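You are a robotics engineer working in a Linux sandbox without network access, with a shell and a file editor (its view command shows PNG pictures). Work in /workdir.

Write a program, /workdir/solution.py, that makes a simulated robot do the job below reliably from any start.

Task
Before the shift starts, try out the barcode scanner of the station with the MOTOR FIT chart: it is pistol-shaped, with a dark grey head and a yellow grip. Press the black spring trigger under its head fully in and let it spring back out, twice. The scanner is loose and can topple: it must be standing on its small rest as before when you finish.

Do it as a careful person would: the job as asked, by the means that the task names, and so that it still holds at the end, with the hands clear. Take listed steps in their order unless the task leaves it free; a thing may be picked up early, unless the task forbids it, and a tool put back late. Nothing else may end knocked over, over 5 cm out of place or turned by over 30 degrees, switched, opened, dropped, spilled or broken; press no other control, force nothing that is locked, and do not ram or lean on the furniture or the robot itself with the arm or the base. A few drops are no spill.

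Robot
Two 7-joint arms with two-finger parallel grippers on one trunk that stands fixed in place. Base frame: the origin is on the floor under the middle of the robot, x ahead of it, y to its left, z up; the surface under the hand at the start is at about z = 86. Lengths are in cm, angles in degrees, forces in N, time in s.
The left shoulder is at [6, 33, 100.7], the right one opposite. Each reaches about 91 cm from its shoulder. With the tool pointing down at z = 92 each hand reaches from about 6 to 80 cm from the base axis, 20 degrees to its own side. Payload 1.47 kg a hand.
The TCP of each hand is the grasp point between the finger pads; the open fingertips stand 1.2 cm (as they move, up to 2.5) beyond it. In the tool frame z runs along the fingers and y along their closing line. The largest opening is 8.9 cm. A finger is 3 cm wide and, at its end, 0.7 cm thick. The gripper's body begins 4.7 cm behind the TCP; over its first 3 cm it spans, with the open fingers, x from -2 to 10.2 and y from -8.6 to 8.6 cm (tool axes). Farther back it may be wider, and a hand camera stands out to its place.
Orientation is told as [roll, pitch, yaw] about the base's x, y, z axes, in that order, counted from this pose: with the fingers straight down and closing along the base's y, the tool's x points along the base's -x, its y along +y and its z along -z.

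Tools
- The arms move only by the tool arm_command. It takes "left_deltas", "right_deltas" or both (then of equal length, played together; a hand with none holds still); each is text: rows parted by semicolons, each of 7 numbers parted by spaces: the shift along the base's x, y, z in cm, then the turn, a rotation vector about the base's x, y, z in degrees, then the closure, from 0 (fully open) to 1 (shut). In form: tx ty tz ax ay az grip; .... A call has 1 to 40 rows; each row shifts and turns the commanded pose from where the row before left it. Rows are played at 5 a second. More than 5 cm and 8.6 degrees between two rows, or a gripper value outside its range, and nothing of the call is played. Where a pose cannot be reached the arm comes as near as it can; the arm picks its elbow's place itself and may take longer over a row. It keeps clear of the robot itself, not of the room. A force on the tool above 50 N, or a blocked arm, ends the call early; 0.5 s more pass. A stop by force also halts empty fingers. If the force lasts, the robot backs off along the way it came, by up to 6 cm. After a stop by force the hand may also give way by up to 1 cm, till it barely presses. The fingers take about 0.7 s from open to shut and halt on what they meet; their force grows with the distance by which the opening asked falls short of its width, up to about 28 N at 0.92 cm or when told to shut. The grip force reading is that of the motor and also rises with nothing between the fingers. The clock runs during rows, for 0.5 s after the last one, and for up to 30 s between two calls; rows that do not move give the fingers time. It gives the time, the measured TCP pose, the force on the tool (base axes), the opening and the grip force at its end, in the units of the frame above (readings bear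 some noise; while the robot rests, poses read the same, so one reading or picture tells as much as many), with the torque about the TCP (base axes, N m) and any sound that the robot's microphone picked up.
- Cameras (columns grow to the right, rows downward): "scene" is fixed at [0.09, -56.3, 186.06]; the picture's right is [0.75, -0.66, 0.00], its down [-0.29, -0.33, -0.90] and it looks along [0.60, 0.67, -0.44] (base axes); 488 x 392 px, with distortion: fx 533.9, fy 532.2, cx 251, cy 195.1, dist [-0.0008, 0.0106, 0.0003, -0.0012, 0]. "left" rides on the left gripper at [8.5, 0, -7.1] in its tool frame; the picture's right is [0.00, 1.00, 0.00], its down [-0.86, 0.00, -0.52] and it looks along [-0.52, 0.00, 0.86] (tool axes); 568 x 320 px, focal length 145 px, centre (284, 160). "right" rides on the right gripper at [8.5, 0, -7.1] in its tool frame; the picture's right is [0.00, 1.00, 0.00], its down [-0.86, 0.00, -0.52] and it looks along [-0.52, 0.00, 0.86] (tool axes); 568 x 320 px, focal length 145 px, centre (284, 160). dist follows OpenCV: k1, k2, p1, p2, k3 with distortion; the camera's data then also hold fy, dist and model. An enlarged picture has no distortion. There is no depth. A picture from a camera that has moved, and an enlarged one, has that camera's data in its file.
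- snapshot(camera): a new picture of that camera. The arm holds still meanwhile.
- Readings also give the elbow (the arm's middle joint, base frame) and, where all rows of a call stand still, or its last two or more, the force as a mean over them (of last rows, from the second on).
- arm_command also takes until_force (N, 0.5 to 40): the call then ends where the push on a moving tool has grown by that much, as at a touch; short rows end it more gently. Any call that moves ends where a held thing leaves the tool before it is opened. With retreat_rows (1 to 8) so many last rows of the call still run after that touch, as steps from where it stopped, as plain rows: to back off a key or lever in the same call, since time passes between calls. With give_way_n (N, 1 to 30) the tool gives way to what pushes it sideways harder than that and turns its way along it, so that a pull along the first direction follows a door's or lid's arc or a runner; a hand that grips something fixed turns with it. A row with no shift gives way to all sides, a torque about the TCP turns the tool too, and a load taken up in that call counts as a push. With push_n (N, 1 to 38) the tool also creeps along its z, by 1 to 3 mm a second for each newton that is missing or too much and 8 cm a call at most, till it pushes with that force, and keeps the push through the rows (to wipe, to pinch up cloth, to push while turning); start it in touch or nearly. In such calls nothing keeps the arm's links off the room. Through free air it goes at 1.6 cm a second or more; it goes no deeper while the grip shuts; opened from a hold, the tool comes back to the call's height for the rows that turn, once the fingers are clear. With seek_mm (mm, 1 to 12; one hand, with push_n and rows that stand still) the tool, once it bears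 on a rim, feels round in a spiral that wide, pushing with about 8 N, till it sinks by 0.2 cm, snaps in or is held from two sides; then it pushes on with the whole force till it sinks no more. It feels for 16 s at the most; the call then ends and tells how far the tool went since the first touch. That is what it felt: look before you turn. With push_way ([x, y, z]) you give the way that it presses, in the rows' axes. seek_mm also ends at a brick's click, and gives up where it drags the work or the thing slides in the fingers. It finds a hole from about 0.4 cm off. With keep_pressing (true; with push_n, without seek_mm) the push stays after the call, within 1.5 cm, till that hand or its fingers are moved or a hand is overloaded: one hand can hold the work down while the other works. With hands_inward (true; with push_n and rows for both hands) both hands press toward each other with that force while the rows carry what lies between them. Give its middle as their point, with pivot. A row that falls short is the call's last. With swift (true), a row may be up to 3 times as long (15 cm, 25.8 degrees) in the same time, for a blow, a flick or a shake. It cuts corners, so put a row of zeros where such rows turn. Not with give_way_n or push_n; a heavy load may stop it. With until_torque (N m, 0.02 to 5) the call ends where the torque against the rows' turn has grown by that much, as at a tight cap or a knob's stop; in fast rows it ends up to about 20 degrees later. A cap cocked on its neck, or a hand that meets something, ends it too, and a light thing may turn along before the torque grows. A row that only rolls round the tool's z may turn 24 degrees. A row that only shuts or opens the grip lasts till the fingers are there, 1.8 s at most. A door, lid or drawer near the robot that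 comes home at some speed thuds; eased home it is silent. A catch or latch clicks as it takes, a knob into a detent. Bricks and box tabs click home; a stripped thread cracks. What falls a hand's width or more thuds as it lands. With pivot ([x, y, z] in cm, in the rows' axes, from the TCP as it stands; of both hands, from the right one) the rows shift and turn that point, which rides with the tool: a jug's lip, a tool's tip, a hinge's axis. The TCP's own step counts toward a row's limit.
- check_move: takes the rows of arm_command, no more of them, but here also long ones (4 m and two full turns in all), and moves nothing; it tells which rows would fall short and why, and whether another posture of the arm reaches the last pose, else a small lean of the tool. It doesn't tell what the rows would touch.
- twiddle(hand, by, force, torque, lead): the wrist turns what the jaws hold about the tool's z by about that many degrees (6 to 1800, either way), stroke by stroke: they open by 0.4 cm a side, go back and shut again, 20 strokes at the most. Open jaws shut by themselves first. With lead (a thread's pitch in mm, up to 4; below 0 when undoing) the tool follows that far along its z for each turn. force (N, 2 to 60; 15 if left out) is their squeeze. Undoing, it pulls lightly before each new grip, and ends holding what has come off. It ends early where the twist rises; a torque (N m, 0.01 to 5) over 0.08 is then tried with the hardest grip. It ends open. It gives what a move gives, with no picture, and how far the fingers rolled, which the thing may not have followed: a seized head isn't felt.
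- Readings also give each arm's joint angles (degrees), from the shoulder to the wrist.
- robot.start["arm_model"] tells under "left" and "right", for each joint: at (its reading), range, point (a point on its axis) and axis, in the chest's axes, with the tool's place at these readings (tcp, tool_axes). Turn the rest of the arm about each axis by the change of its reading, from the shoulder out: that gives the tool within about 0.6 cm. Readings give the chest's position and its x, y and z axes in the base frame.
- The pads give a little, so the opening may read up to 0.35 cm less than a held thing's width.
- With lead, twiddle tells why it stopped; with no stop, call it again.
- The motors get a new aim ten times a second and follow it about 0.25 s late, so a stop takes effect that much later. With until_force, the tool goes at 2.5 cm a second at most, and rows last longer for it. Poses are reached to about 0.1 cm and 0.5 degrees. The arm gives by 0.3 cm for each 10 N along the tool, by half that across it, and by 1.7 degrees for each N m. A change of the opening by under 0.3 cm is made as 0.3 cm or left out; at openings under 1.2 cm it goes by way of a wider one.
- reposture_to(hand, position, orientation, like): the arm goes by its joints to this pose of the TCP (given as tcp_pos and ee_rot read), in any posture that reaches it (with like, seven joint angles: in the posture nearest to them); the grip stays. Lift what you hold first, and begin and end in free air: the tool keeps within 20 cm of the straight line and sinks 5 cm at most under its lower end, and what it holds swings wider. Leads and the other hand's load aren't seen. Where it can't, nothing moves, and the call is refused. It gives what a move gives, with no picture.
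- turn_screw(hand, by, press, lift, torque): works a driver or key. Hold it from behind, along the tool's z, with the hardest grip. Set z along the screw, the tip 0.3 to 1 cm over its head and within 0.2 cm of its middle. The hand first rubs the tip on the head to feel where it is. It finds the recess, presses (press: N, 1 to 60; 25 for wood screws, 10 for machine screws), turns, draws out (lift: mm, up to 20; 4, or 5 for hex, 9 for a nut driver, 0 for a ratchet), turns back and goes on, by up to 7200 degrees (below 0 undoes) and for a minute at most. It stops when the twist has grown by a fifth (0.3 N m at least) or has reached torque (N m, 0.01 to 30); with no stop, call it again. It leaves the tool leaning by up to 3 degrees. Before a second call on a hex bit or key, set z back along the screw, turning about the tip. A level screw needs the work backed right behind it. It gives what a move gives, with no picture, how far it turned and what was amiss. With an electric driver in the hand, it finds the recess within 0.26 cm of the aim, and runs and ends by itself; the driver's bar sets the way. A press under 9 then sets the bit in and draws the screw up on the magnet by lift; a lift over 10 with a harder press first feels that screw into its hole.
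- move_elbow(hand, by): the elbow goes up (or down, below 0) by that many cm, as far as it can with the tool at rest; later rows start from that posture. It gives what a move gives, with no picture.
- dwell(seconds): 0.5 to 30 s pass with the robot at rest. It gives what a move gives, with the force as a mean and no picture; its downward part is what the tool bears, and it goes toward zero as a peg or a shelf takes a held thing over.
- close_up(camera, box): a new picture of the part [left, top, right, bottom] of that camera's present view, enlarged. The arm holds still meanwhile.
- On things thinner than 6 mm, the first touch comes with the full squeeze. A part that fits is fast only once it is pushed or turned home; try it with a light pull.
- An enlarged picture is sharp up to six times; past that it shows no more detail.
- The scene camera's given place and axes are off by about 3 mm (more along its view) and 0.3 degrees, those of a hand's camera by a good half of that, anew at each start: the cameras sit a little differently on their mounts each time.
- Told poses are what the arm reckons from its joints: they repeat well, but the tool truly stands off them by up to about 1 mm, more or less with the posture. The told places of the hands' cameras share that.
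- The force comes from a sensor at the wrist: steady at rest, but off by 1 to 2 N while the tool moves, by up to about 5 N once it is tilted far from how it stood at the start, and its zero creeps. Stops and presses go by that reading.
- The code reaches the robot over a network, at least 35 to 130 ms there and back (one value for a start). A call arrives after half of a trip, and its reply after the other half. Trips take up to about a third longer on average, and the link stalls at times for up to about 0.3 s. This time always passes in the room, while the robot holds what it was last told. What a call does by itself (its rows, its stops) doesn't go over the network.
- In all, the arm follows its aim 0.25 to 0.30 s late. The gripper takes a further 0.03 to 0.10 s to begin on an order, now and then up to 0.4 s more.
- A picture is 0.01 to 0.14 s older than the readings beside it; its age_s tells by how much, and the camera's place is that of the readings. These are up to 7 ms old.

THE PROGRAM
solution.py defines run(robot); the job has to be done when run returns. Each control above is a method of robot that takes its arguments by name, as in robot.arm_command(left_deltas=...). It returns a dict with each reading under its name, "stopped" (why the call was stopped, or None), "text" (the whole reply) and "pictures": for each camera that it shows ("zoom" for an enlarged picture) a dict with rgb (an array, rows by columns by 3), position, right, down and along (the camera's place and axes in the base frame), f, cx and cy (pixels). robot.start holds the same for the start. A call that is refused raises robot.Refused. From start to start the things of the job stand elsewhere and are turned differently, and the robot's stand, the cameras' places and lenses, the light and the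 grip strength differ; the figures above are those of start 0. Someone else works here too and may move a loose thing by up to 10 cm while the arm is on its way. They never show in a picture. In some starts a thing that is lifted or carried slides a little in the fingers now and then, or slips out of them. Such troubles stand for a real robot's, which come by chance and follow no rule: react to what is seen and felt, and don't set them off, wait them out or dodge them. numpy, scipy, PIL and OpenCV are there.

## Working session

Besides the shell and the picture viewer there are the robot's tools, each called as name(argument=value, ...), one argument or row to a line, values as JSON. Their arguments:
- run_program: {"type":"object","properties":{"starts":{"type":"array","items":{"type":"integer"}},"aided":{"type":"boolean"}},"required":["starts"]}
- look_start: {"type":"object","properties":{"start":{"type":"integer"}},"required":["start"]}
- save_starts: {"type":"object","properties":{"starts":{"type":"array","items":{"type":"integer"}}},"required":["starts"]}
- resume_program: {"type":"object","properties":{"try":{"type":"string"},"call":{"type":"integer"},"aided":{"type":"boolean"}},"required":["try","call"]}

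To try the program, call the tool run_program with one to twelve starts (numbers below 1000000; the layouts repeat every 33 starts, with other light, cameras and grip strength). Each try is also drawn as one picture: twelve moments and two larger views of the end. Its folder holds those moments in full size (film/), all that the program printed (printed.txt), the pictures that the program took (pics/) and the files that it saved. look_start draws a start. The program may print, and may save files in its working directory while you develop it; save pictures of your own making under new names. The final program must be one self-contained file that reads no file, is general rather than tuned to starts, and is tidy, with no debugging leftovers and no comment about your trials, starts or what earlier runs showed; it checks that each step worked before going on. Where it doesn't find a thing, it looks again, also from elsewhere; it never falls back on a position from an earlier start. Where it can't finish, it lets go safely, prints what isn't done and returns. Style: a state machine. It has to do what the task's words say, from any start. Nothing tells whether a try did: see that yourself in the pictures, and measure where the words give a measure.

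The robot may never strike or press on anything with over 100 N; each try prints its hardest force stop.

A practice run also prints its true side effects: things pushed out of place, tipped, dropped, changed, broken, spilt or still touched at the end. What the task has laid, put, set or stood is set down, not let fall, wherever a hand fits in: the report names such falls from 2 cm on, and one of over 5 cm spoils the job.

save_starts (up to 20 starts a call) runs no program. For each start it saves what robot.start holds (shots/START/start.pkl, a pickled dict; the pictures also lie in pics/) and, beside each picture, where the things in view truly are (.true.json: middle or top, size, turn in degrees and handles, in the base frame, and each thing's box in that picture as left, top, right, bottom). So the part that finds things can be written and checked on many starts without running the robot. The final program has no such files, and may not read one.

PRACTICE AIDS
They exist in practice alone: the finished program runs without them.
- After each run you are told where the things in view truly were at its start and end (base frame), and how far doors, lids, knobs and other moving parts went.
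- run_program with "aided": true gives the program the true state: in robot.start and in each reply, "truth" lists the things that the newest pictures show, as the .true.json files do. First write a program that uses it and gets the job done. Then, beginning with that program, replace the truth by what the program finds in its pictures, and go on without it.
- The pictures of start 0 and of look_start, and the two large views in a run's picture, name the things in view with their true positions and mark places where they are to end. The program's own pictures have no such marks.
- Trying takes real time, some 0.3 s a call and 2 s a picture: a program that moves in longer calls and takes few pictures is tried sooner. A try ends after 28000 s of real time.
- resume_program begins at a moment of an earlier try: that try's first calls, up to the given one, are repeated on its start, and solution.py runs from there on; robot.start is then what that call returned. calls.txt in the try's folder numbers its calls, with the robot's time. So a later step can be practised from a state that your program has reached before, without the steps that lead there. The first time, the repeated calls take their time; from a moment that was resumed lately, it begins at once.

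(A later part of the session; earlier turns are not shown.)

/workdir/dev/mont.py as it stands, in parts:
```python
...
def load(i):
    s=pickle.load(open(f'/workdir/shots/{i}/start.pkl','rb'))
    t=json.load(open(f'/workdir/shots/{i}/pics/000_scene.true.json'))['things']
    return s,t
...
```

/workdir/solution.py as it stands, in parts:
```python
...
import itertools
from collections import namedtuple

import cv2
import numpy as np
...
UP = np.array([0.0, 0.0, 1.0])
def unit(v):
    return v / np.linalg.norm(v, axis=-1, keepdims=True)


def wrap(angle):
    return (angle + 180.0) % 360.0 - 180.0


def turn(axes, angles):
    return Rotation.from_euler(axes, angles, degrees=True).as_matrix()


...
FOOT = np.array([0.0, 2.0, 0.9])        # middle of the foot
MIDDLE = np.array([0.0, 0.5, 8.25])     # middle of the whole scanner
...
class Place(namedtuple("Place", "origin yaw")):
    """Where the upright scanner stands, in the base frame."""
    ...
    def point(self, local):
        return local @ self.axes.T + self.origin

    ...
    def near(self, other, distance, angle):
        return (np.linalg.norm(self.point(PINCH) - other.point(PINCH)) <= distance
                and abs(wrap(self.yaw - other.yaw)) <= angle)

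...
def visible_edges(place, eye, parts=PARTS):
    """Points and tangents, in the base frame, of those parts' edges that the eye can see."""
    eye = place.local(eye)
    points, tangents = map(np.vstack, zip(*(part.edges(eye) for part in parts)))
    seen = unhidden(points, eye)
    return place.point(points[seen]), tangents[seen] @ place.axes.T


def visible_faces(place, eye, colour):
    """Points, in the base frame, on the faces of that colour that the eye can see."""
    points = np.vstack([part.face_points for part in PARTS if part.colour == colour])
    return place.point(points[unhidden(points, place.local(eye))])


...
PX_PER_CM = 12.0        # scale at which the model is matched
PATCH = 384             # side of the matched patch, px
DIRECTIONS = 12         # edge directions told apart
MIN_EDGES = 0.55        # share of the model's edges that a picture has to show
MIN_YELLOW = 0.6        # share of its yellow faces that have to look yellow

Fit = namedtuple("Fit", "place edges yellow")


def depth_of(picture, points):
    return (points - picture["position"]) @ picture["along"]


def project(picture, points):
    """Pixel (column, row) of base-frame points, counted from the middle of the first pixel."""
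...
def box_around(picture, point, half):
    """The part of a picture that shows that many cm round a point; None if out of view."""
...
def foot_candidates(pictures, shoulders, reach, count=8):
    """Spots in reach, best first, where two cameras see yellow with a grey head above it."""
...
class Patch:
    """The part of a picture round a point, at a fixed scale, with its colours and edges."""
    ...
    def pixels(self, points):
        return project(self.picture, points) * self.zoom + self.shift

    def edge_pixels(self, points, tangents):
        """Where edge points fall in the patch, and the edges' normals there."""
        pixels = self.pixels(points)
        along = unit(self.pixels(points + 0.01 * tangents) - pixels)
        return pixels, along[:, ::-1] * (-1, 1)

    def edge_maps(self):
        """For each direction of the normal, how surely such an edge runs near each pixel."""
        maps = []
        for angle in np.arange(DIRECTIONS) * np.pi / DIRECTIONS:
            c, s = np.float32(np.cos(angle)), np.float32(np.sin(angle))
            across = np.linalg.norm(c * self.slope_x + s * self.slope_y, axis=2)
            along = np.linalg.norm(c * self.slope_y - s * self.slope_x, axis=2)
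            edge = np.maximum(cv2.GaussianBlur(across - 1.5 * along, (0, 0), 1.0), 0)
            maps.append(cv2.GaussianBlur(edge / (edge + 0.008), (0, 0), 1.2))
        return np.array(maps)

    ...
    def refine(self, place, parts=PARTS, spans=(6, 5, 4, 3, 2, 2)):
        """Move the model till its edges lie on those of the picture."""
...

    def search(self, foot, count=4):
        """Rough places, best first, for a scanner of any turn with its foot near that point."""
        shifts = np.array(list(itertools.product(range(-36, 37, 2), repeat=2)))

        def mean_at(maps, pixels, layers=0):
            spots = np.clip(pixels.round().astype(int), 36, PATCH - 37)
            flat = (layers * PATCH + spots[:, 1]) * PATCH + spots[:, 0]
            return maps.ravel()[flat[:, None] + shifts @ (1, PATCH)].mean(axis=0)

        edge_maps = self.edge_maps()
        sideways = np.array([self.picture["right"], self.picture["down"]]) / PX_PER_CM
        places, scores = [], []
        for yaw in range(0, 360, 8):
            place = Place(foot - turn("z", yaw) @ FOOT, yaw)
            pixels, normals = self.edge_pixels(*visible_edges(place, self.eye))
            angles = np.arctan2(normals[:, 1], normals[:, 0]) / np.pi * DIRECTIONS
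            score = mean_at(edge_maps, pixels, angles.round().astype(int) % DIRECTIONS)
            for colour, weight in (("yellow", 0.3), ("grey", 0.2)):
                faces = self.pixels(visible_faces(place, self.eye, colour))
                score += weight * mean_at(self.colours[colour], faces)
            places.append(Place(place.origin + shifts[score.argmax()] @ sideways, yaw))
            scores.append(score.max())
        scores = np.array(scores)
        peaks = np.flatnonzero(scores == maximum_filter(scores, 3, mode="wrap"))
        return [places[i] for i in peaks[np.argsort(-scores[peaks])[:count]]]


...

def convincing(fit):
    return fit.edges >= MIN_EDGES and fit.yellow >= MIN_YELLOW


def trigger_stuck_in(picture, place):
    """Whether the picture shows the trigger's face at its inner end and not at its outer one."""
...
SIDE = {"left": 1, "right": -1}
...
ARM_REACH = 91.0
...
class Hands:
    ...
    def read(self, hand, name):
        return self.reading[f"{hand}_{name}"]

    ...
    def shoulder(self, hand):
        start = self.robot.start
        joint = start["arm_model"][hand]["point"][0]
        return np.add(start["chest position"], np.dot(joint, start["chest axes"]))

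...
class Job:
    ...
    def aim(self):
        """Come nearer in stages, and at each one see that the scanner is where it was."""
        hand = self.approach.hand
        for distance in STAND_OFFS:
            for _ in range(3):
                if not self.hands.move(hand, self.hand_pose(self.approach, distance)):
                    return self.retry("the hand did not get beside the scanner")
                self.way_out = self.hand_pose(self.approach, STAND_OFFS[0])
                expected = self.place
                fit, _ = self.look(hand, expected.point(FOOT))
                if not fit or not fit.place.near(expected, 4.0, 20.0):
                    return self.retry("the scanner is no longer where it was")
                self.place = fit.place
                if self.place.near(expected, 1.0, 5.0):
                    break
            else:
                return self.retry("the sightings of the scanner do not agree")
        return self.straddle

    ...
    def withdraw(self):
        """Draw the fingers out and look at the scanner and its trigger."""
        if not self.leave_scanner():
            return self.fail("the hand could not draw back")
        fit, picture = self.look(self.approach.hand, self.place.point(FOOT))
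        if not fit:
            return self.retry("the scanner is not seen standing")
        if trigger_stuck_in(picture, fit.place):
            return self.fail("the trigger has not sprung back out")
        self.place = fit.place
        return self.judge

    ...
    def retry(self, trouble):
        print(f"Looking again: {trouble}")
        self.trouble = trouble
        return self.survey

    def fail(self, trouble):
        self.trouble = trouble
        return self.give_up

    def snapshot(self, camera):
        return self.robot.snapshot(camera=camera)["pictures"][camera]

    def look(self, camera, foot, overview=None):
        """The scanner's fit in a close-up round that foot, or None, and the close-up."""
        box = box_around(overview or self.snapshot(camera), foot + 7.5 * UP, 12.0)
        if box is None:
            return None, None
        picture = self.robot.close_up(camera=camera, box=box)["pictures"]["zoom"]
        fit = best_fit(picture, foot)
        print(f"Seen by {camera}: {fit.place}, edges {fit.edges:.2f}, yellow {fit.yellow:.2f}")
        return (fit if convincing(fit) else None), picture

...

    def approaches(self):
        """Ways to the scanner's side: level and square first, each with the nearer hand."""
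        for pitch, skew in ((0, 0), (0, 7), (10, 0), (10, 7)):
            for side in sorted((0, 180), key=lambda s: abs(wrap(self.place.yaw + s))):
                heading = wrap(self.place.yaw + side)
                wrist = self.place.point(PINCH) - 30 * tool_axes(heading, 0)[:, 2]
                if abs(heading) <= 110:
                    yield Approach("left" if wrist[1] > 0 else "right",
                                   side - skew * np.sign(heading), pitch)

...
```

View /workdir/dev/m.png

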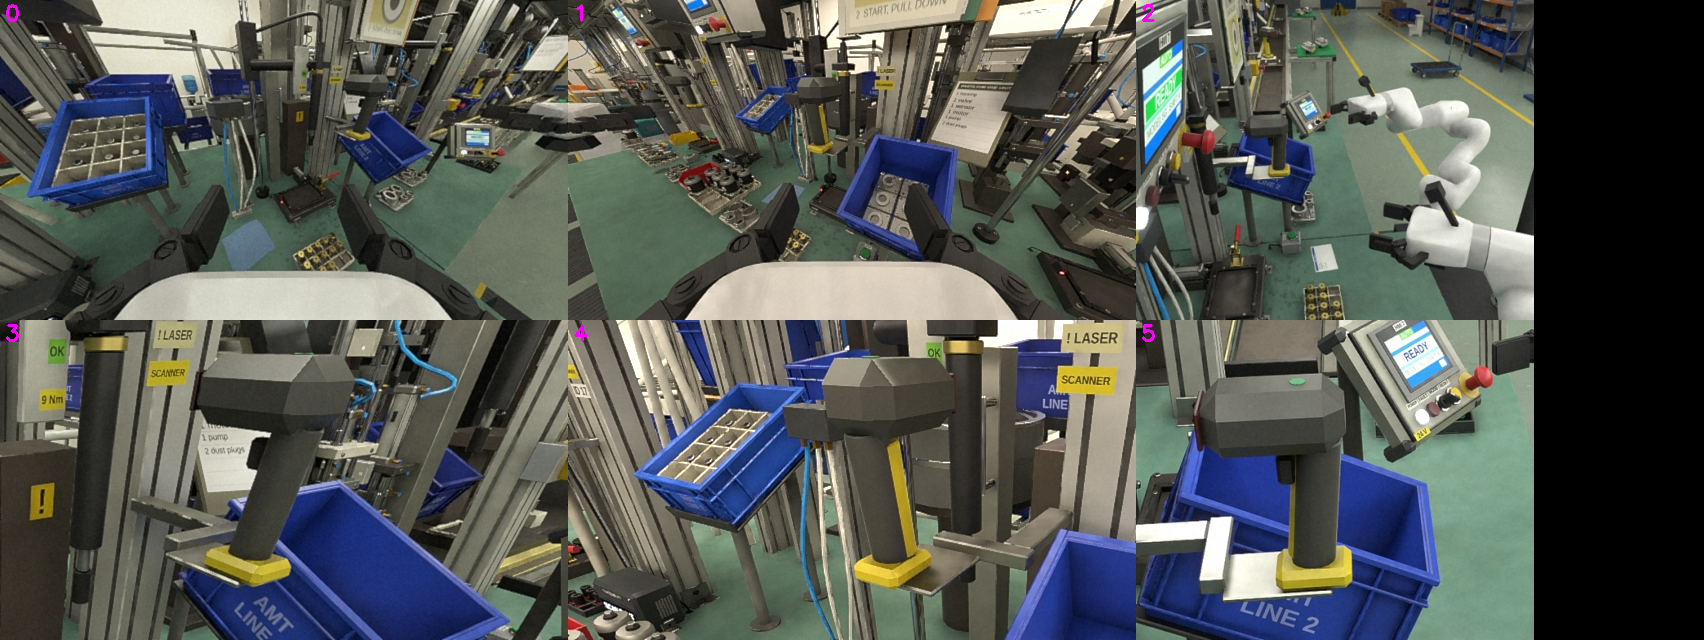

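View /workdir/runs/010_start16/film.png

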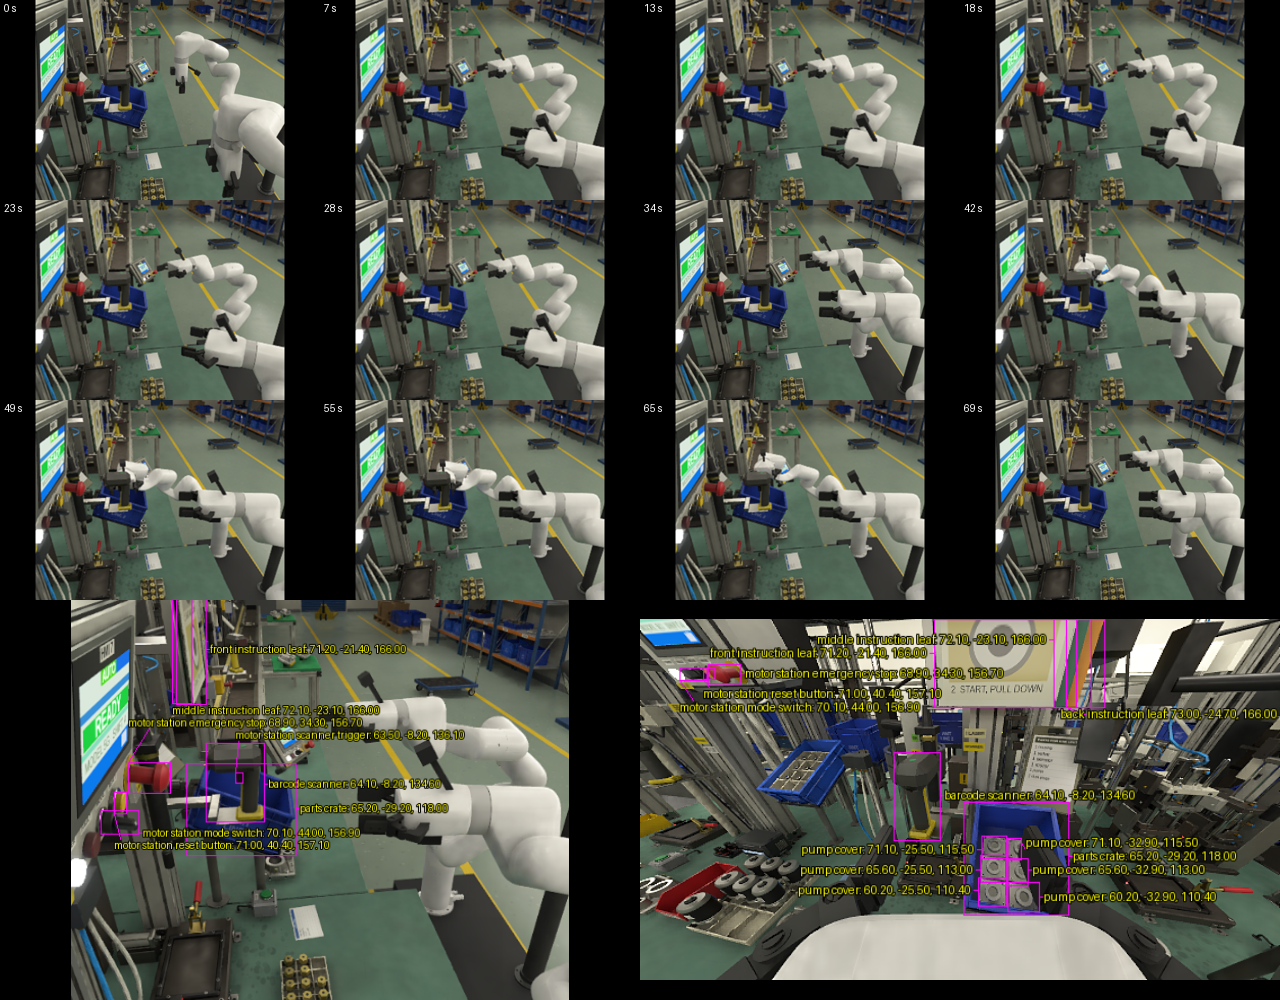

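```bash
cd /workdir/dev; cat > data.py <<'E'
import sys,glob,json,re,os,pickle,numpy as np,cv2
sys.path.insert(0,'/workdir')
import solution as S
def pic(f):
    c=json.load(open(f[:-4]+'.json')); c={k:(np.array(v) if isinstance(v,list) else v) for k,v in c.items()}
    c['rgb']=np.ascontiguousarray(cv2.imread(f)[...,::-1]); c['file']=f; return c
def truth(run):
    i=int(re.search(r'start(\d+)',run).group(1))%33
    T=[x for x in json.load(open(f'/workdir/shots/{i}/pics/000_scene.true.json'))['things'] if x['name']=='barcode scanner'][0]
    return S.Place(np.array(T['centre'][:2]+[126.4]),T['yaw'])
def runs(first=10): return [r for r in sorted(glob.glob('/workdir/runs/*start*')) if int(os.path.basename(r)[:3])>=first and os.path.exists(r+'/printed.txt')]
def pics(run): return [f for f in sorted(glob.glob(run+'/pics/*.png')) if '/000_' not in f]
SH=[np.array([6,33,100.7]),np.array([6,-33,100.7])]
E
cat > dbg.py <<'E'
from data import *
for r in runs():
    P=truth(r); fs=pics(r); ov=[pic(f) for f in fs[:3]]
    C=S.foot_candidates(ov,SH,91); print(r[-12:],'cand err',(C[0]-P.point(S.FOOT)).round(1),len(C))
    for f in fs[3:5]:
        c=pic(f); patch=S.Patch(c,C[0]+7.35*S.UP)
        print('  from truth',np.round(patch.refine(P)[1:],2))
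        for p in patch.search(C[0]):
            ft=patch.refine(p); print('    ',(p.origin-P.origin).round(1),round(S.wrap(p.yaw-P.yaw)),'->',(ft.place.origin-P.origin).round(1),round(S.wrap(ft.place.yaw-P.yaw)),np.round(ft[1:],2))
E
python3 dbg.py | sed -n 12,22p
```

```text
/010_start16 cand err [-2.1  1.2 -0.3] 8
  from truth [0.81 0.7 ]
     [-1.4  1.8 -0. ] -10 -> [-1.2  1.8 -0. ] -4 [0.49 0.31]
     [-3.3  4.4  0.1] 94 -> [-2.7  3.2 -0.1] 90 [0.44 0.31]
     [-2.1  2.6  0.1] 38 -> [-1.4  1.6 -0. ] 36 [0.37 0.41]
     [-2.3  0.5 -0. ] -58 -> [-2.3 -0.2 -0.1] -61 [0.4 0.4]
  from truth [0.77 0.98]
     [-1.1 -0.  -0.2] 14 -> [-1.1 -0.7 -0.1] 4 [0.45 0.62]
     [-1.8 -2.5 -0. ] -58 -> [-1.2 -2.  -0.2] -61 [0.36 0.6 ]
     [-3.   2.2  0.3] 86 -> [-3.   2.4  0.2] 88 [0.38 0.88]
     [-2.   1.1 -0. ] 62 -> [-1.1  1.8 -0.2] 61 [0.42 0.82]
```

```bash
cd /workdir; python3 - <<'E'
s=open('solution.py').read()
a=s.index("    def search(self, foot, count=4):"); b=s.index("def convincing(fit):")
s=s[:a]+'''    def slide(self, place, scales, span, stride):
        """Try the model farther and nearer and shifted across the view: (score, best place)."""
        shifts = np.array(list(itertools.product(range(-span, span + 1, stride), repeat=2)))

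        def mean_at(maps, pixels, layers=0):
            spots = np.clip(pixels.round().astype(int), span, PATCH - 1 - span)
            flat = (layers * PATCH + spots[:, 1]) * PATCH + spots[:, 0]
            return maps.ravel()[flat[:, None] + shifts @ (1, PATCH)].mean(axis=0)

        points, tangents = visible_edges(place, self.eye)
        normals = self.edge_pixels(points, tangents)[1]
        angles = np.arctan2(normals[:, 1], normals[:, 0]) / np.pi * DIRECTIONS
        layers = angles.round().astype(int) % DIRECTIONS
        faces = {colour: visible_faces(place, self.eye, colour) for colour in COLOUR_WEIGHTS}
        sideways = np.array([self.picture["right"], self.picture["down"]]) / PX_PER_CM
        tried = []
        for scale in scales:
            away = (scale - 1) * (place.point(MIDDLE) - self.eye)
            score = mean_at(self.edge_maps, self.pixels(points + away), layers)
            for colour, weight in COLOUR_WEIGHTS.items():
                score += weight * mean_at(self.colours[colour], self.pixels(faces[colour] + away))
            across = scale * shifts[score.argmax()] @ sideways
            tried.append((score.max(), Place(place.origin + away + across, place.yaw)))
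        return max(tried, key=lambda entry: entry[0])

    def search(self, foot, count=4):
        """Rough places for a scanner of any turn with its foot near that point."""
        coarse = [self.slide(Place(foot - turn("z", yaw) @ FOOT, yaw), (0.93, 1, 1.07), 45, 3)
                  for yaw in range(0, 360, 10)]
        scores = np.array([score for score, _ in coarse])
        peaks = np.flatnonzero(scores == maximum_filter(scores, 3, mode="wrap"))
        places = []
        for peak in peaks[np.argsort(-scores[peaks])[:count]]:
            place = coarse[peak][1]
            for _ in range(2):
                fine = [self.slide(Place(place.origin, place.yaw + change),
                                   np.linspace(0.95, 1.05, 9), 10, 2) for change in (-8, -4, 0, 4, 8)]
                place = max(fine, key=lambda entry: entry[0])[1]
            places.append(place)
        return places


def best_fit(picture, foot):
    """The best fit of the model with its foot near that point."""
    patch = Patch(picture, foot + (MIDDLE - FOOT)[2] * UP)
    return max(map(patch.refine, patch.search(foot)), key=lambda f: f.edges + 0.3 * f.yellow)


'''+s[b:]
s=s.replace("    def edge_maps(self):","    @cached_property\n    def edge_maps(self):")
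s=s.replace("from collections import namedtuple\n","from collections import namedtuple\nfrom functools import cached_property\n")
s=s.replace("MIN_EDGES = 0.55 ",'COLOUR_WEIGHTS = {"yellow": 0.3, "grey": 0.2}   # of the faces\' colours, beside the edges\nMIN_EDGES = 0.55 ')
open('solution.py','w').write(s)
E
cd dev; cat > bench.py <<'E'
from data import *
import time
from multiprocessing import Pool
cv2.setNumThreads(1)
def one(a):
    f,P,seed=a; c=pic(f); rng=np.random.default_rng(seed)
    uv=S.project(c,P.point(S.MIDDLE)); H,W=c['rgb'].shape[:2]
    ppc=c['f']/S.depth_of(c,P.point(S.MIDDLE))
    if not(ppc>0 and abs(uv[0]-W/2)<W/2-3*ppc and abs(uv[1]-H/2)<H/2-7*ppc): return None
    t=time.time(); ft=S.best_fit(c,P.point(S.FOOT)+rng.uniform(-1,1,3)*[2.2,2.2,1])
    return f[14:],np.linalg.norm(ft.place.origin-P.origin),S.wrap(ft.place.yaw-P.yaw),ft.edges,ft.yellow,time.time()-t,S.trigger_stuck_in(c,ft.place)
if __name__=='__main__':
    jobs=[(f,truth(r),k) for r in runs(int(sys.argv[1])) for f in pics(r) if 'zoom' in f for k in range(int(sys.argv[2]))]
    jobs=[(f,P,i) for i,(f,P,k) in enumerate(jobs)]
    R=[x for x in Pool(2).map(one,jobs) if x]
    bad=[x for x in R if x[1]>1.2 or abs(x[2])>4 or x[3]<S.MIN_EDGES+.07 or x[4]<S.MIN_YELLOW+.05 or x[6]]
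    for x in bad[:25]: print(x[0],np.round(x[1:],2))
    A=np.array([x[1:] for x in R]); print(len(R),'bad',len(bad),'median',np.median(A,0).round(2),'5%',np.percentile(A,5,axis=0).round(2))
E
OMP_NUM_THREADS=1 OPENBLAS_NUM_THREADS=1 python3 bench.py 5 2
```

```text
008_start0/pics/012_zoom.png [ 1.03 -0.21  0.44  0.09  1.38  0.  ]
008_start0/pics/012_zoom.png [ 0.82 -0.36  0.43  0.09  1.32  0.  ]
008_start0/pics/026_zoom.png [0.72 0.3  0.46 0.1  0.88 0.  ]
008_start0/pics/026_zoom.png [0.76 0.32 0.45 0.1  0.79 0.  ]
008_start32/pics/009_zoom.png [0.44 1.02 0.64 0.38 0.87 0.  ]
008_start32/pics/009_zoom.png [0.43 0.88 0.64 0.38 0.84 0.  ]
008_start32/pics/013_zoom.png [0.4  0.84 0.62 0.33 1.08 0.  ]
008_start32/pics/013_zoom.png [0.4  0.81 0.59 0.33 1.25 0.  ]
008_start32/pics/026_zoom.png [0.44 0.58 0.61 0.35 1.29 0.  ]
008_start32/pics/026_zoom.png [0.47 0.64 0.62 0.35 1.01 0.  ]
82 bad 10 median [ 0.34 -0.02  0.76  0.93  1.21  0.  ] 5% [ 0.11 -0.72  0.59  0.33  0.82  0.  ]
```

```bash
cd /workdir; python3 - <<'E'
s=open('solution.py').read()
a=s.index("    def look(self, camera, foot, overview=None):"); b=s.index("    def approaches(self):")
s=s[:a]+'''    def close_up(self, camera, overview, foot):
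        """An enlarged picture of the scanner that would stand on that foot, or None."""
        box = box_around(overview, foot + (MIDDLE - FOOT)[2] * UP, 12.0)
        return box and self.robot.close_up(camera=camera, box=box)["pictures"]["zoom"]

    def look(self):
        """The working hand's close-up of the scanner and the place it shows, or None for it."""
        hand, foot = self.approach.hand, self.place.point(FOOT)
        picture = self.close_up(hand, self.snapshot(hand), foot)
        fit = picture and best_fit(picture, foot)
        print(f"The {hand} hand sees {fit}")
        return picture, fit.place if fit and fit.convincing else None

    def find_scanner(self):
        """The place of a scanner in reach on which two cameras agree, or None."""
        overviews = {camera: self.snapshot(camera) for camera in (*SIDE, "scene")}
        shoulders = [self.hands.shoulder(hand) for hand in SIDE]
        for foot in foot_candidates(overviews.values(), shoulders, ARM_REACH):
            fits = []
            for camera, overview in overviews.items():
                picture = self.close_up(camera, overview, foot)
                fit = picture and best_fit(picture, foot)
                if not fit or not fit.convincing:
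                    continue
                for other in fits:
                    if fit.place.near(other.place, 2.5, 12.0):
                        return max(fit, other, key=lambda f: f.edges).place
                fits.append(fit)
                foot = fit.place.point(FOOT)
        return None

'''+s[b:]
s=s.replace('''                fit, _ = self.look(hand, expected.point(FOOT))
                if not fit or not fit.place.near(expected, 4.0, 20.0):
                    return self.retry("the scanner is no longer where it was")
                self.place = fit.place
                if self.place.near(expected, 1.0, 5.0):
''','''                _, seen = self.look()
                if not seen or not seen.near(expected, 4.0, 20.0):
                    return self.retry("the scanner is no longer where it was")
                self.place = seen
                if seen.near(expected, 1.0, 5.0):
''')
s=s.replace('''        fit, picture = self.look(self.approach.hand, self.place.point(FOOT))
        if not fit:
            return self.retry("the scanner is not seen standing")
        if trigger_stuck_in(picture, fit.place):
            return self.fail("the trigger has not sprung back out")
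        self.place = fit.place
''','''        picture, seen = self.look()
        if not seen:
            return self.retry("the scanner is not seen standing")
        if trigger_stuck_in(picture, seen):
            return self.fail("the trigger has not sprung back out")
        self.place = seen
''')
s=s.replace('''Fit = namedtuple("Fit", "place edges yellow")
''','''
class Fit(namedtuple("Fit", "place edges yellow")):
    """A place of the model, with the shares of its edges and its yellow that a picture shows."""

    @property
    def convincing(self):
        return self.edges >= MIN_EDGES and self.yellow >= MIN_YELLOW

    def __str__(self):
        return f"{self.place} (edges {self.edges:.2f}, yellow {self.yellow:.2f})"
''')
s=s.replace('''def convincing(fit):
    return fit.edges >= MIN_EDGES and fit.yellow >= MIN_YELLOW


''','')
open('solution.py','w').write(s)
E
cd dev; python3 - <<'E'
from data import *
fs=['/workdir/runs/010_start16/pics/004_right.png','/workdir/runs/010_start5/pics/004_right.png','/workdir/runs/010_start16/pics/003_left.png','/workdir/runs/010_start5/pics/003_left.png']
ims=[]
for k,f in enumerate(fs):
    im=pic(f)['rgb']; im=im[:260,284:] if k<2 else im[:260,60:344]
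    ims.append(cv2.resize((255*(im/255.)**.7).astype(np.uint8),None,fx=1.5,fy=1.5,interpolation=cv2.INTER_CUBIC))
cv2.imwrite('m.png',np.hstack(ims)[...,::-1])
E
```

```text
(no output)
```

View /workdir/dev/m.png

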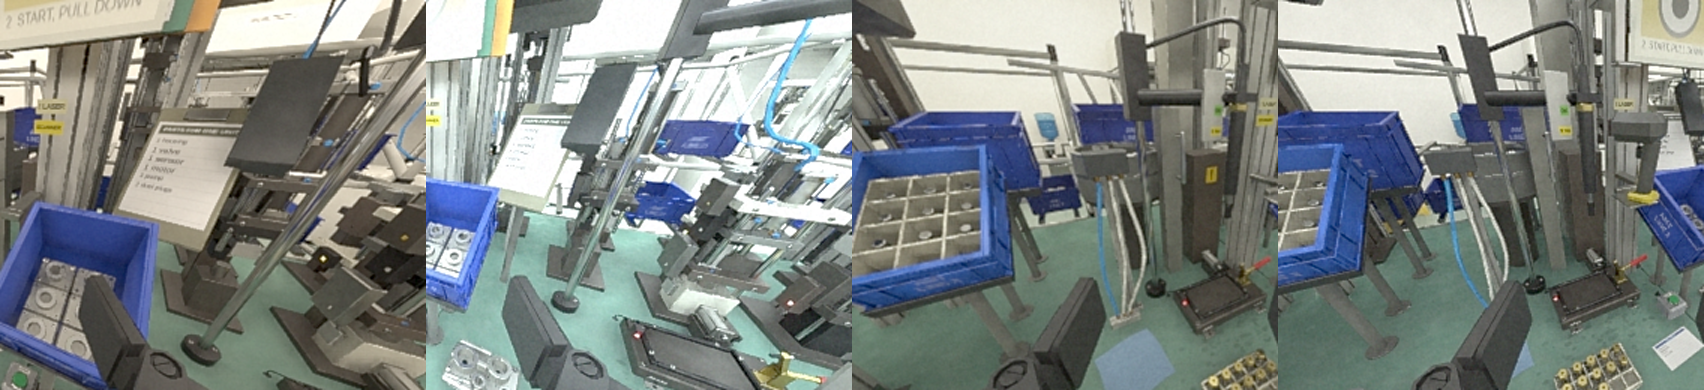

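```bash
cd /workdir/dev; python3 - <<'E'
from data import *
fs=['/workdir/runs/010_start16/pics/004_right.png','/workdir/runs/010_start5/pics/004_right.png','/workdir/runs/010_start16/pics/003_left.png','/workdir/runs/010_start5/pics/003_left.png']
C=[pic(f) for f in fs]; OFF=[(-5,0,0),(5,15,0)]*2
def tri(n,*px):
    A=0;b=0;R=[]
    for u,v in px:
        k=u//426; c=C[k]; u=(u%426)/1.5+(284 if k<2 else 60); v/=1.5
        o=c['position']-OFF[k]; d=S.unit(c['along']+c['right']*(u-284)/c['f']+c['down']*(v-160)/c['f']); M=np.eye(3)-np.outer(d,d); A=A+M;b=b+M@o;R.append((o,d))
    X=np.linalg.solve(A,b); print(n,X.round(1),round(np.linalg.norm(np.cross(X-R[0][0],R[0][1])),1))
tri('TL',(272,58),(593,68));tri('TR',(343,57),(637,65));tri('BL',(226,164),(562,147));tri('BR',(296,166),(600,146));tri('pole',(202,348),(565,300))
tri('list BL',(115,212),(490,192)); tri('list BR',(205,250),(545,210))
tri('crate2 near',(1012,256),(1330,258));tri('crate2 far',(990,147),(1360,146));tri('manifold',(1110,165),(1455,163));tri('pole2',(1156,287),(1535,286))
E
cp ../solution.py clean.py
cat > logwrap.py <<'E'


_run = run
def run(robot):
    import pickle
    log = []
    class Spy:
        def __getattr__(self, name):
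            f = getattr(robot, name)
            if name != "arm_command":
                return f
            def call(**k):
                r = f(**k); log.append({a: b for a, b in r.items() if a != "pictures"}); return r
            return call
    try:
        _run(Spy())
    finally:
        pickle.dump((robot.start["arm_model"], log), open("log.pkl", "wb"))
E
cat clean.py logwrap.py > ../solution.py
```

```text
TL [107.8 -50.6 151.4] 0.0
TR [106.3 -58.6 151.1] 0.3
BL [ 97.7 -48.7 134.9] 0.1
BR [ 93.5 -55.7 136.1] 0.2
pole [ 96.7 -62.5  89.3] 0.2
list BL [ 98.2 -33.  121.3] 0.3
list BR [ 87.1 -48.7 122. ] 0.3
crate2 near [ 75.5  42.  124.4] 0.6
crate2 far [126.4  49.9 134.1] 0.1
manifold [ 89.3  23.7 133.5] 0.1
pole2 [98.6 14.  86.8] 0.4
```

run_program(
  starts=[52,65,56,47,63],
)

```text
start 52: the program ran to its end; ended at 38 s after 27 calls; force stops 0; side effects: none; picture: runs/011_start52/film.png
truly, at the start (base frame, cm): motor station scanner trigger middle [63.8, -10.3, 136.1], slid to -0.0 (shut 0.0, open 0.4); barcode scanner middle [64.4, -10.3, 134.6], turned 83.0 degrees; pump cover middle [60.2, -25.5, 110.4], turned -90.0 degrees; parts crate middle [65.2, -29.2, 118.0], turned -90.0 degrees; pump cover middle [65.6, -25.5, 113.0], turned -90.0 degrees; rusty valve with a torn seal middle [46.0, 21.0, 88.1], turned -60.0 degrees; actuator housing middle [51.0, 33.0, 88.5], turned -88.0 degrees; pump cover middle [71.1, -25.5, 115.5], turned -90.0 degrees; non-return valve middle [48.4, 14.2, 88.5], turned 17.0 degrees; pump motor middle [57.2, 51.1, 92.7], turned -81.0 degrees; motor station start button middle [60.6, -23.5, 91.6], slid to -0.0 (shut 0.0, open 0.4); non-return valve middle [52.0, 14.2, 88.5], turned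 -169.0 degrees; non-return valve middle [48.4, 10.6, 88.5], turned -4.0 degrees; job card middle [50.0, -17.0, 86.0], turned -85.0 degrees; actuator housing middle [57.0, -45.0, 88.5], turned -90.0 degrees
truly, at the end (base frame, cm): motor station scanner trigger middle [64.1, -10.2, 136.1], slid to -0.0 (shut 0.0, open 0.4); barcode scanner middle [64.7, -10.3, 134.6], turned 82.0 degrees; parts crate middle [65.2, -29.2, 118.0], turned -90.0 degrees; pump cover middle [60.2, -25.5, 110.4], turned -90.0 degrees; pump cover middle [60.2, -32.9, 110.4], turned -90.0 degrees; pump cover middle [65.6, -25.5, 113.0], turned -90.0 degrees; pump cover middle [65.6, -32.9, 113.0], turned -90.0 degrees; motor station emergency stop middle [68.9, 34.3, 156.7], slid to -0.0 (shut 0.0, open 0.8); pump cover middle [71.1, -25.5, 115.5], turned -90.0 degrees; pump cover middle [71.1, -32.9, 115.5], turned -90.0 degrees; motor station mode switch middle [70.1, 44.0, 156.9], turned to 0.0 degrees (shut 0.0, open 90.0); front instruction leaf middle [71.2, -21.4, 166.0], turned to 0.0 degrees (shut 0.0, open 95.0); middle instruction leaf middle [72.1, -23.1, 166.0], turned to 0.0 degrees (shut 0.0, open 91.0); back instruction leaf middle [73.0, -24.7, 166.0], turned to 0.0 degrees (shut 0.0, open 87.0)
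truly, parts that move: motor station scanner trigger slides from 0 (shut) to 4 (open) mm: -0 at the start, -0 to 4 on the way, -0 at the end; motor station start button slides from 0 (shut) to 4 (open) mm: -0 at the start, -0 to -0 on the way, -0 at the end; motor station emergency stop slides from 0 (shut) to 8 (open) mm: -0 at the start, -0 to -0 on the way, -0 at the end; front instruction leaf turns from 0 (shut) to 95 (open) degrees: 0 at the start, 0 to 0 on the way, 0 at the end; middle instruction leaf turns from 0 (shut) to 91 (open) degrees: 0 at the start, 0 to 0 on the way, 0 at the end; back instruction leaf turns from 0 (shut) to 87 (open) degrees: 0 at the start, 0 to 0 on the way, 0 at the end; motor station mode switch turns from 0 (shut) to 90 (open) degrees: 0 at the start, 0 to 0 on the way, 0 at the end; motor station nutrunner slides from 0 (shut) to 210 (open) mm: -0 at the start, -0 to -0 on the way, -0 at the end
Scanner at [64.49, -10.47, 126.24], turned 82.6
The right hand comes in at a heading of 83, pitch 0
The right hand sees [64.52, -10.22, 126.48], turned 83.3 (edges 0.74, yellow 0.99)
The right hand sees [64.53, -10.19, 126.45], turned 83.2 (edges 0.77, yellow 0.94)
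Between the fingers: [64.51, -10.27, 126.45], turned 83.0, edges 0.86
Squeeze: 4.41 cm, 25.0 N, a click
Between the fingers: [64.65, -10.28, 126.47], turned 82.8, edges 0.86
Squeeze: 4.41 cm, 25.5 N, a click
The right hand sees [64.88, -10.15, 126.47], turned 82.3 (edges 0.76, yellow 1.00)
Done: the trigger was pressed twice and the scanner stands on its rest.

start 65: the program ran to its end; ended at 42 s after 27 calls; force stops 0; side effects: none; picture: runs/011_start65/film.png
truly, at the start (base frame, cm): motor station scanner trigger middle [71.4, -0.1, 136.1], slid to -0.0 (shut 0.0, open 0.4); barcode scanner middle [72.0, -0.2, 134.6], turned 79.0 degrees; rusty valve with a torn seal middle [51.0, 31.0, 88.1], turned -60.0 degrees; pump cover middle [65.2, -15.5, 110.4], turned -90.0 degrees; non-return valve middle [53.4, 24.2, 88.5], turned 17.0 degrees; parts crate middle [70.2, -19.2, 118.0], turned -90.0 degrees; non-return valve middle [53.4, 20.6, 88.5], turned -4.0 degrees; non-return valve middle [57.0, 24.2, 88.5], turned -169.0 degrees; non-return valve middle [53.4, 17.0, 88.5], turned 33.0 degrees; pump cover middle [70.6, -15.5, 113.0], turned -90.0 degrees; non-return valve middle [57.0, 20.6, 88.5], turned -21.0 degrees; actuator housing middle [56.0, 43.0, 88.5], turned -88.0 degrees; non-return valve middle [57.0, 17.0, 88.5], turned -36.0 degrees; non-return valve middle [60.6, 24.2, 88.5], turned -44.0 degrees
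truly, at the end (base frame, cm): motor station scanner trigger middle [71.5, -0.1, 136.1], slid to -0.0 (shut 0.0, open 0.4); barcode scanner middle [72.1, -0.2, 134.6], turned 79.0 degrees; pump cover middle [65.2, -22.9, 110.4], turned -90.0 degrees; parts crate middle [70.2, -19.2, 118.0], turned -90.0 degrees; pump cover middle [65.2, -15.5, 110.4], turned -90.0 degrees; pump cover middle [70.6, -22.9, 113.0], turned -90.0 degrees; pump cover middle [70.6, -15.5, 113.0], turned -90.0 degrees; pump cover middle [76.1, -22.9, 115.5], turned -90.0 degrees; pump cover middle [76.1, -15.5, 115.5], turned -90.0 degrees; motor station emergency stop middle [73.9, 44.3, 156.7], slid to -0.0 (shut 0.0, open 0.8)
truly, parts that move: motor station scanner trigger slides from 0 (shut) to 4 (open) mm: -0 at the start, -0 to 4 on the way, -0 at the end; motor station emergency stop slides from 0 (shut) to 8 (open) mm: -0 at the start, -0 to -0 on the way, -0 at the end; front instruction leaf turns from 0 (shut) to 95 (open) degrees: 0 at the start, 0 to 0 on the way, 0 at the end; middle instruction leaf turns from 0 (shut) to 91 (open) degrees: 0 at the start, 0 to 0 on the way, 0 at the end; back instruction leaf turns from 0 (shut) to 87 (open) degrees: 0 at the start, 0 to 0 on the way, 0 at the end; motor station nutrunner slides from 0 (shut) to 210 (open) mm: -0 at the start, -0 to -0 on the way, -0 at the end; motor station toggle clamp turns from 0 (shut) to 70 (open) degrees: 70 at the start, 70 to 70 on the way, 70 at the end; motor station start button slides from 0 (shut) to 4 (open) mm: -0 at the start, -0 to -0 on the way, -0 at the end
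Scanner at [72.36, 0.01, 126.15], turned 79.2
The right hand comes in at a heading of 79, pitch 0
The right hand sees [72.1, -0.18, 126.33], turned 79.1 (edges 0.80, yellow 1.00)
The right hand sees [72.08, -0.22, 126.35], turned 78.7 (edges 0.83, yellow 0.95)
Between the fingers: [72.05, -0.24, 126.33], turned 79.2, edges 0.87
Squeeze: 4.37 cm, 27.1 N, a click
Between the fingers: [72.12, -0.21, 126.35], turned 79.0, edges 0.89
Squeeze: 4.39 cm, 27.6 N, a click
The right hand sees [72.18, -0.21, 126.35], turned 78.6 (edges 0.78, yellow 1.00)
Done: the trigger was pressed twice and the scanner stands on its rest.

start 56: the program ran to its end; ended at 44 s after 27 calls; force stops 0; side effects: none; picture: runs/011_start56/film.png
truly, at the start (base frame, cm): motor station scanner trigger middle [70.5, -9.7, 136.1], slid to -0.0 (shut 0.0, open 0.4); barcode scanner middle [71.1, -9.5, 134.6], turned 108.0 degrees; parts crate middle [70.2, -29.2, 118.0], turned -90.0 degrees; rusty valve with a torn seal middle [51.0, 21.0, 88.1], turned -60.0 degrees; actuator housing middle [56.0, 33.0, 88.5], turned -88.0 degrees; non-return valve middle [53.4, 14.2, 88.5], turned 17.0 degrees
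truly, at the end (base frame, cm): motor station scanner trigger middle [70.4, -9.7, 136.1], slid to -0.0 (shut 0.0, open 0.4); barcode scanner middle [70.9, -9.6, 134.6], turned 107.0 degrees; parts crate middle [70.2, -29.2, 118.0], turned -90.0 degrees; pump cover middle [65.2, -25.5, 110.4], turned -90.0 degrees; pump cover middle [65.2, -32.9, 110.4], turned -90.0 degrees; pump cover middle [70.6, -25.5, 113.0], turned -90.0 degrees; pump cover middle [70.6, -32.9, 113.0], turned -90.0 degrees; motor station emergency stop middle [73.9, 34.3, 156.7], slid to -0.0 (shut 0.0, open 0.8); pump cover middle [76.1, -25.5, 115.5], turned -90.0 degrees; pump cover middle [76.1, -32.9, 115.5], turned -90.0 degrees; motor station mode switch middle [75.1, 44.0, 156.9], turned to 0.0 degrees (shut 0.0, open 90.0)
truly, parts that move: motor station scanner trigger slides from 0 (shut) to 4 (open) mm: -0 at the start, -0 to 4 on the way, -0 at the end; motor station emergency stop slides from 0 (shut) to 8 (open) mm: -0 at the start, -0 to -0 on the way, -0 at the end; motor station mode switch turns from 0 (shut) to 90 (open) degrees: 0 at the start, 0 to 0 on the way, 0 at the end; motor station nutrunner slides from 0 (shut) to 210 (open) mm: -0 at the start, -0 to -0 on the way, -0 at the end; front instruction leaf turns from 0 (shut) to 95 (open) degrees: 0 at the start, 0 to 0 on the way, 0 at the end; middle instruction leaf turns from 0 (shut) to 91 (open) degrees: 0 at the start, 0 to 0 on the way, 0 at the end; back instruction leaf turns from 0 (shut) to 87 (open) degrees: 0 at the start, 0 to 0 on the way, 0 at the end; motor station clamp arm turns from -2 (shut) to 70 (open) degrees: 66.4 at the start, 66.4 to 66.4 on the way, 66.4 at the end
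Scanner at [71.26, -9.45, 126.44], turned 107.5
The left hand comes in at a heading of -72, pitch 0
The left hand sees [70.87, -9.31, 126.33], turned 107.3 (edges 0.77, yellow 0.92)
The left hand sees [70.94, -9.34, 126.29], turned 107.0 (edges 0.78, yellow 0.78)
Between the fingers: [70.98, -9.3, 126.34], turned 107.5, edges 0.84
Squeeze: 4.41 cm, 28.2 N, a click
Between the fingers: [70.89, -9.35, 126.33], turned 106.8, edges 0.84
Squeeze: 4.41 cm, 28.2 N, a click
The left hand sees [70.78, -9.41, 126.26], turned 106.4 (edges 0.77, yellow 0.89)
Done: the trigger was pressed twice and the scanner stands on its rest.

start 47: the program ran to its end; ended at 40 s after 27 calls; force stops 0; side effects: none; picture: runs/011_start47/film.png
truly, at the start (base frame, cm): motor station scanner trigger middle [66.0, -14.3, 136.1], slid to -0.0 (shut 0.0, open 0.4); barcode scanner middle [66.5, -14.6, 134.6], turned 58.0 degrees; pump cover middle [60.2, -30.5, 110.4], turned -90.0 degrees; parts crate middle [65.2, -34.2, 118.0], turned -90.0 degrees; pump cover middle [65.6, -30.5, 113.0], turned -90.0 degrees; pump cover middle [65.6, -37.9, 113.0], turned -90.0 degrees; pump cover middle [71.1, -30.5, 115.5], turned -90.0 degrees; pump cover middle [71.1, -37.9, 115.5], turned -90.0 degrees; actuator housing middle [51.0, 28.0, 88.5], turned -88.0 degrees; rusty valve with a torn seal middle [46.0, 16.0, 88.1], turned -60.0 degrees; pump motor middle [57.2, 46.1, 92.7], turned -81.0 degrees; motor station start button middle [60.6, -28.5, 91.6], slid to -0.0 (shut 0.0, open 0.4); job card middle [50.0, -22.0, 86.0], turned -85.0 degrees; pump motor middle [57.2, 54.0, 92.7], turned -82.0 degrees; non-return valve middle [48.4, 9.2, 88.5], turned 17.0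 degrees; pump motor middle [49.1, 62.0, 92.7], turned -77.0 degrees
truly, at the end (base frame, cm): motor station scanner trigger middle [65.8, -14.2, 136.1], slid to -0.0 (shut 0.0, open 0.4); barcode scanner middle [66.3, -14.5, 134.6], turned 58.0 degrees; parts crate middle [65.2, -34.2, 118.0], turned -90.0 degrees; pump cover middle [60.2, -30.5, 110.4], turned -90.0 degrees; pump cover middle [65.6, -30.5, 113.0], turned -90.0 degrees; pump cover middle [65.6, -37.9, 113.0], turned -90.0 degrees; motor station emergency stop middle [68.9, 29.3, 156.7], slid to -0.0 (shut 0.0, open 0.8); pump cover middle [71.1, -30.5, 115.5], turned -90.0 degrees; pump cover middle [71.1, -37.9, 115.5], turned -90.0 degrees; motor station reset button middle [71.0, 35.4, 157.1], slid to -0.0 (shut 0.0, open 0.4); motor station mode switch middle [70.1, 39.0, 156.9], turned to 0.0 degrees (shut 0.0, open 90.0); front instruction leaf middle [71.2, -26.4, 166.0], turned to 0.0 degrees (shut 0.0, open 95.0); middle instruction leaf middle [72.1, -28.1, 166.0], turned to 0.0 degrees (shut 0.0, open 91.0); back instruction leaf middle [73.0, -29.8, 166.0], turned to 0.0 degrees (shut 0.0, open 87.0)
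truly, parts that move: motor station scanner trigger slides from 0 (shut) to 4 (open) mm: -0 at the start, -0 to 4 on the way, -0 at the end; motor station start button slides from 0 (shut) to 4 (open) mm: -0 at the start, -0 to -0 on the way, -0 at the end; motor station emergency stop slides from 0 (shut) to 8 (open) mm: -0 at the start, -0 to -0 on the way, -0 at the end; motor station reset button slides from 0 (shut) to 4 (open) mm: -0 at the start, -0 to -0 on the way, -0 at the end; motor station mode switch turns from 0 (shut) to 90 (open) degrees: 0 at the start, 0 to 0 on the way, 0 at the end; front instruction leaf turns from 0 (shut) to 95 (open) degrees: 0 at the start, 0 to 0 on the way, 0 at the end; middle instruction leaf turns from 0 (shut) to 91 (open) degrees: 0 at the start, 0 to 0 on the way, 0 at the end; back instruction leaf turns from 0 (shut) to 87 (open) degrees: 0 at the start, 0 to 0 on the way, 0 at the end
Scanner at [66.67, -14.78, 126.3], turned 57.3
The right hand comes in at a heading of 57, pitch 0
The right hand sees [66.44, -14.71, 126.39], turned 57.5 (edges 0.78, yellow 1.00)
The right hand sees [66.36, -14.74, 126.4], turned 57.5 (edges 0.79, yellow 0.97)
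Between the fingers: [66.35, -14.73, 126.36], turned 57.4, edges 0.86
Squeeze: 4.39 cm, 23.1 N, a click
Between the fingers: [66.28, -14.67, 126.4], turned 57.8, edges 0.87
Squeeze: 4.39 cm, 22.7 N, a click
The right hand sees [66.23, -14.56, 126.39], turned 57.9 (edges 0.81, yellow 0.99)
Done: the trigger was pressed twice and the scanner stands on its rest.

start 63: the program ran to its end; ended at 44 s after 27 calls; force stops 0; side effects: none; picture: runs/011_start63/film.png
truly, at the start (base frame, cm): motor station scanner trigger middle [64.7, -15.6, 136.1], slid to -0.0 (shut 0.0, open 0.4); barcode scanner middle [65.3, -15.6, 134.6], turned 97.0 degrees; parts crate middle [65.2, -34.2, 118.0], turned -90.0 degrees; actuator housing middle [51.0, 28.0, 88.5], turned -88.0 degrees; rusty valve with a torn seal middle [46.0, 16.0, 88.1], turned -60.0 degrees; pump motor middle [57.2, 46.1, 92.7], turned -81.0 degrees; motor station start button middle [60.6, -28.5, 91.6], slid to -0.0 (shut 0.0, open 0.4); job card middle [50.0, -22.0, 86.0], turned -85.0 degrees; pump motor middle [57.2, 54.0, 92.7], turned -82.0 degrees; non-return valve middle [48.4, 9.2, 88.5], turned 17.0 degrees; pump motor middle [49.1, 62.0, 92.7], turned -77.0 degrees
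truly, at the end (base frame, cm): motor station scanner trigger middle [64.8, -15.7, 136.1], slid to -0.0 (shut 0.0, open 0.4); barcode scanner middle [65.4, -15.6, 134.6], turned 98.0 degrees; parts crate middle [65.2, -34.2, 118.0], turned -90.0 degrees; pump cover middle [60.2, -30.5, 110.4], turned -90.0 degrees; pump cover middle [60.2, -37.9, 110.4], turned -90.0 degrees; pump cover middle [65.6, -30.5, 113.0], turned -90.0 degrees; pump cover middle [65.6, -37.9, 113.0], turned -90.0 degrees; motor station emergency stop middle [68.9, 29.3, 156.7], slid to -0.0 (shut 0.0, open 0.8); pump cover middle [71.1, -30.5, 115.5], turned -90.0 degrees; pump cover middle [71.1, -37.9, 115.5], turned -90.0 degrees; motor station reset button middle [71.0, 35.4, 157.1], slid to -0.0 (shut 0.0, open 0.4); motor station mode switch middle [70.1, 39.0, 156.9], turned to 0.0 degrees (shut 0.0, open 90.0); front instruction leaf middle [71.2, -26.4, 166.0], turned to 0.0 degrees (shut 0.0, open 95.0); middle instruction leaf middle [72.1, -28.1, 166.0], turned to 0.0 degrees (shut 0.0, open 91.0); back instruction leaf middle [73.0, -29.8, 166.0], turned to 0.0 degrees (shut 0.0, open 87.0)
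truly, parts that move: motor station scanner trigger slides from 0 (shut) to 4 (open) mm: -0 at the start, -0 to 4 on the way, -0 at the end; motor station start button slides from 0 (shut) to 4 (open) mm: -0 at the start, -0 to -0 on the way, -0 at the end; motor station emergency stop slides from 0 (shut) to 8 (open) mm: -0 at the start, -0 to -0 on the way, -0 at the end; motor station reset button slides from 0 (shut) to 4 (open) mm: -0 at the start, -0 to -0 on the way, -0 at the end; motor station mode switch turns from 0 (shut) to 90 (open) degrees: 0 at the start, 0 to 0 on the way, 0 at the end; front instruction leaf turns from 0 (shut) to 95 (open) degrees: 0 at the start, 0 to 0 on the way, 0 at the end; middle instruction leaf turns from 0 (shut) to 91 (open) degrees: 0 at the start, 0 to 0 on the way, 0 at the end; back instruction leaf turns from 0 (shut) to 87 (open) degrees: 0 at the start, 0 to 0 on the way, 0 at the end
Scanner at [65.25, -15.63, 126.54], turned 96.4
The left hand comes in at a heading of -84, pitch 0
The left hand sees [65.35, -15.44, 126.59], turned 96.5 (edges 0.76, yellow 0.75)
The left hand sees [65.36, -15.43, 126.58], turned 97.0 (edges 0.74, yellow 0.78)
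Between the fingers: [65.37, -15.37, 126.57], turned 96.9, edges 0.88
Squeeze: 4.39 cm, 26.6 N, a click
Between the fingers: [65.43, -15.39, 126.58], turned 96.9, edges 0.91
Squeeze: 4.39 cm, 26.6 N, a click
The left hand sees [65.45, -15.52, 126.59], turned 97.1 (edges 0.75, yellow 0.79)
Done: the trigger was pressed twice and the scanner stands on its rest.
```

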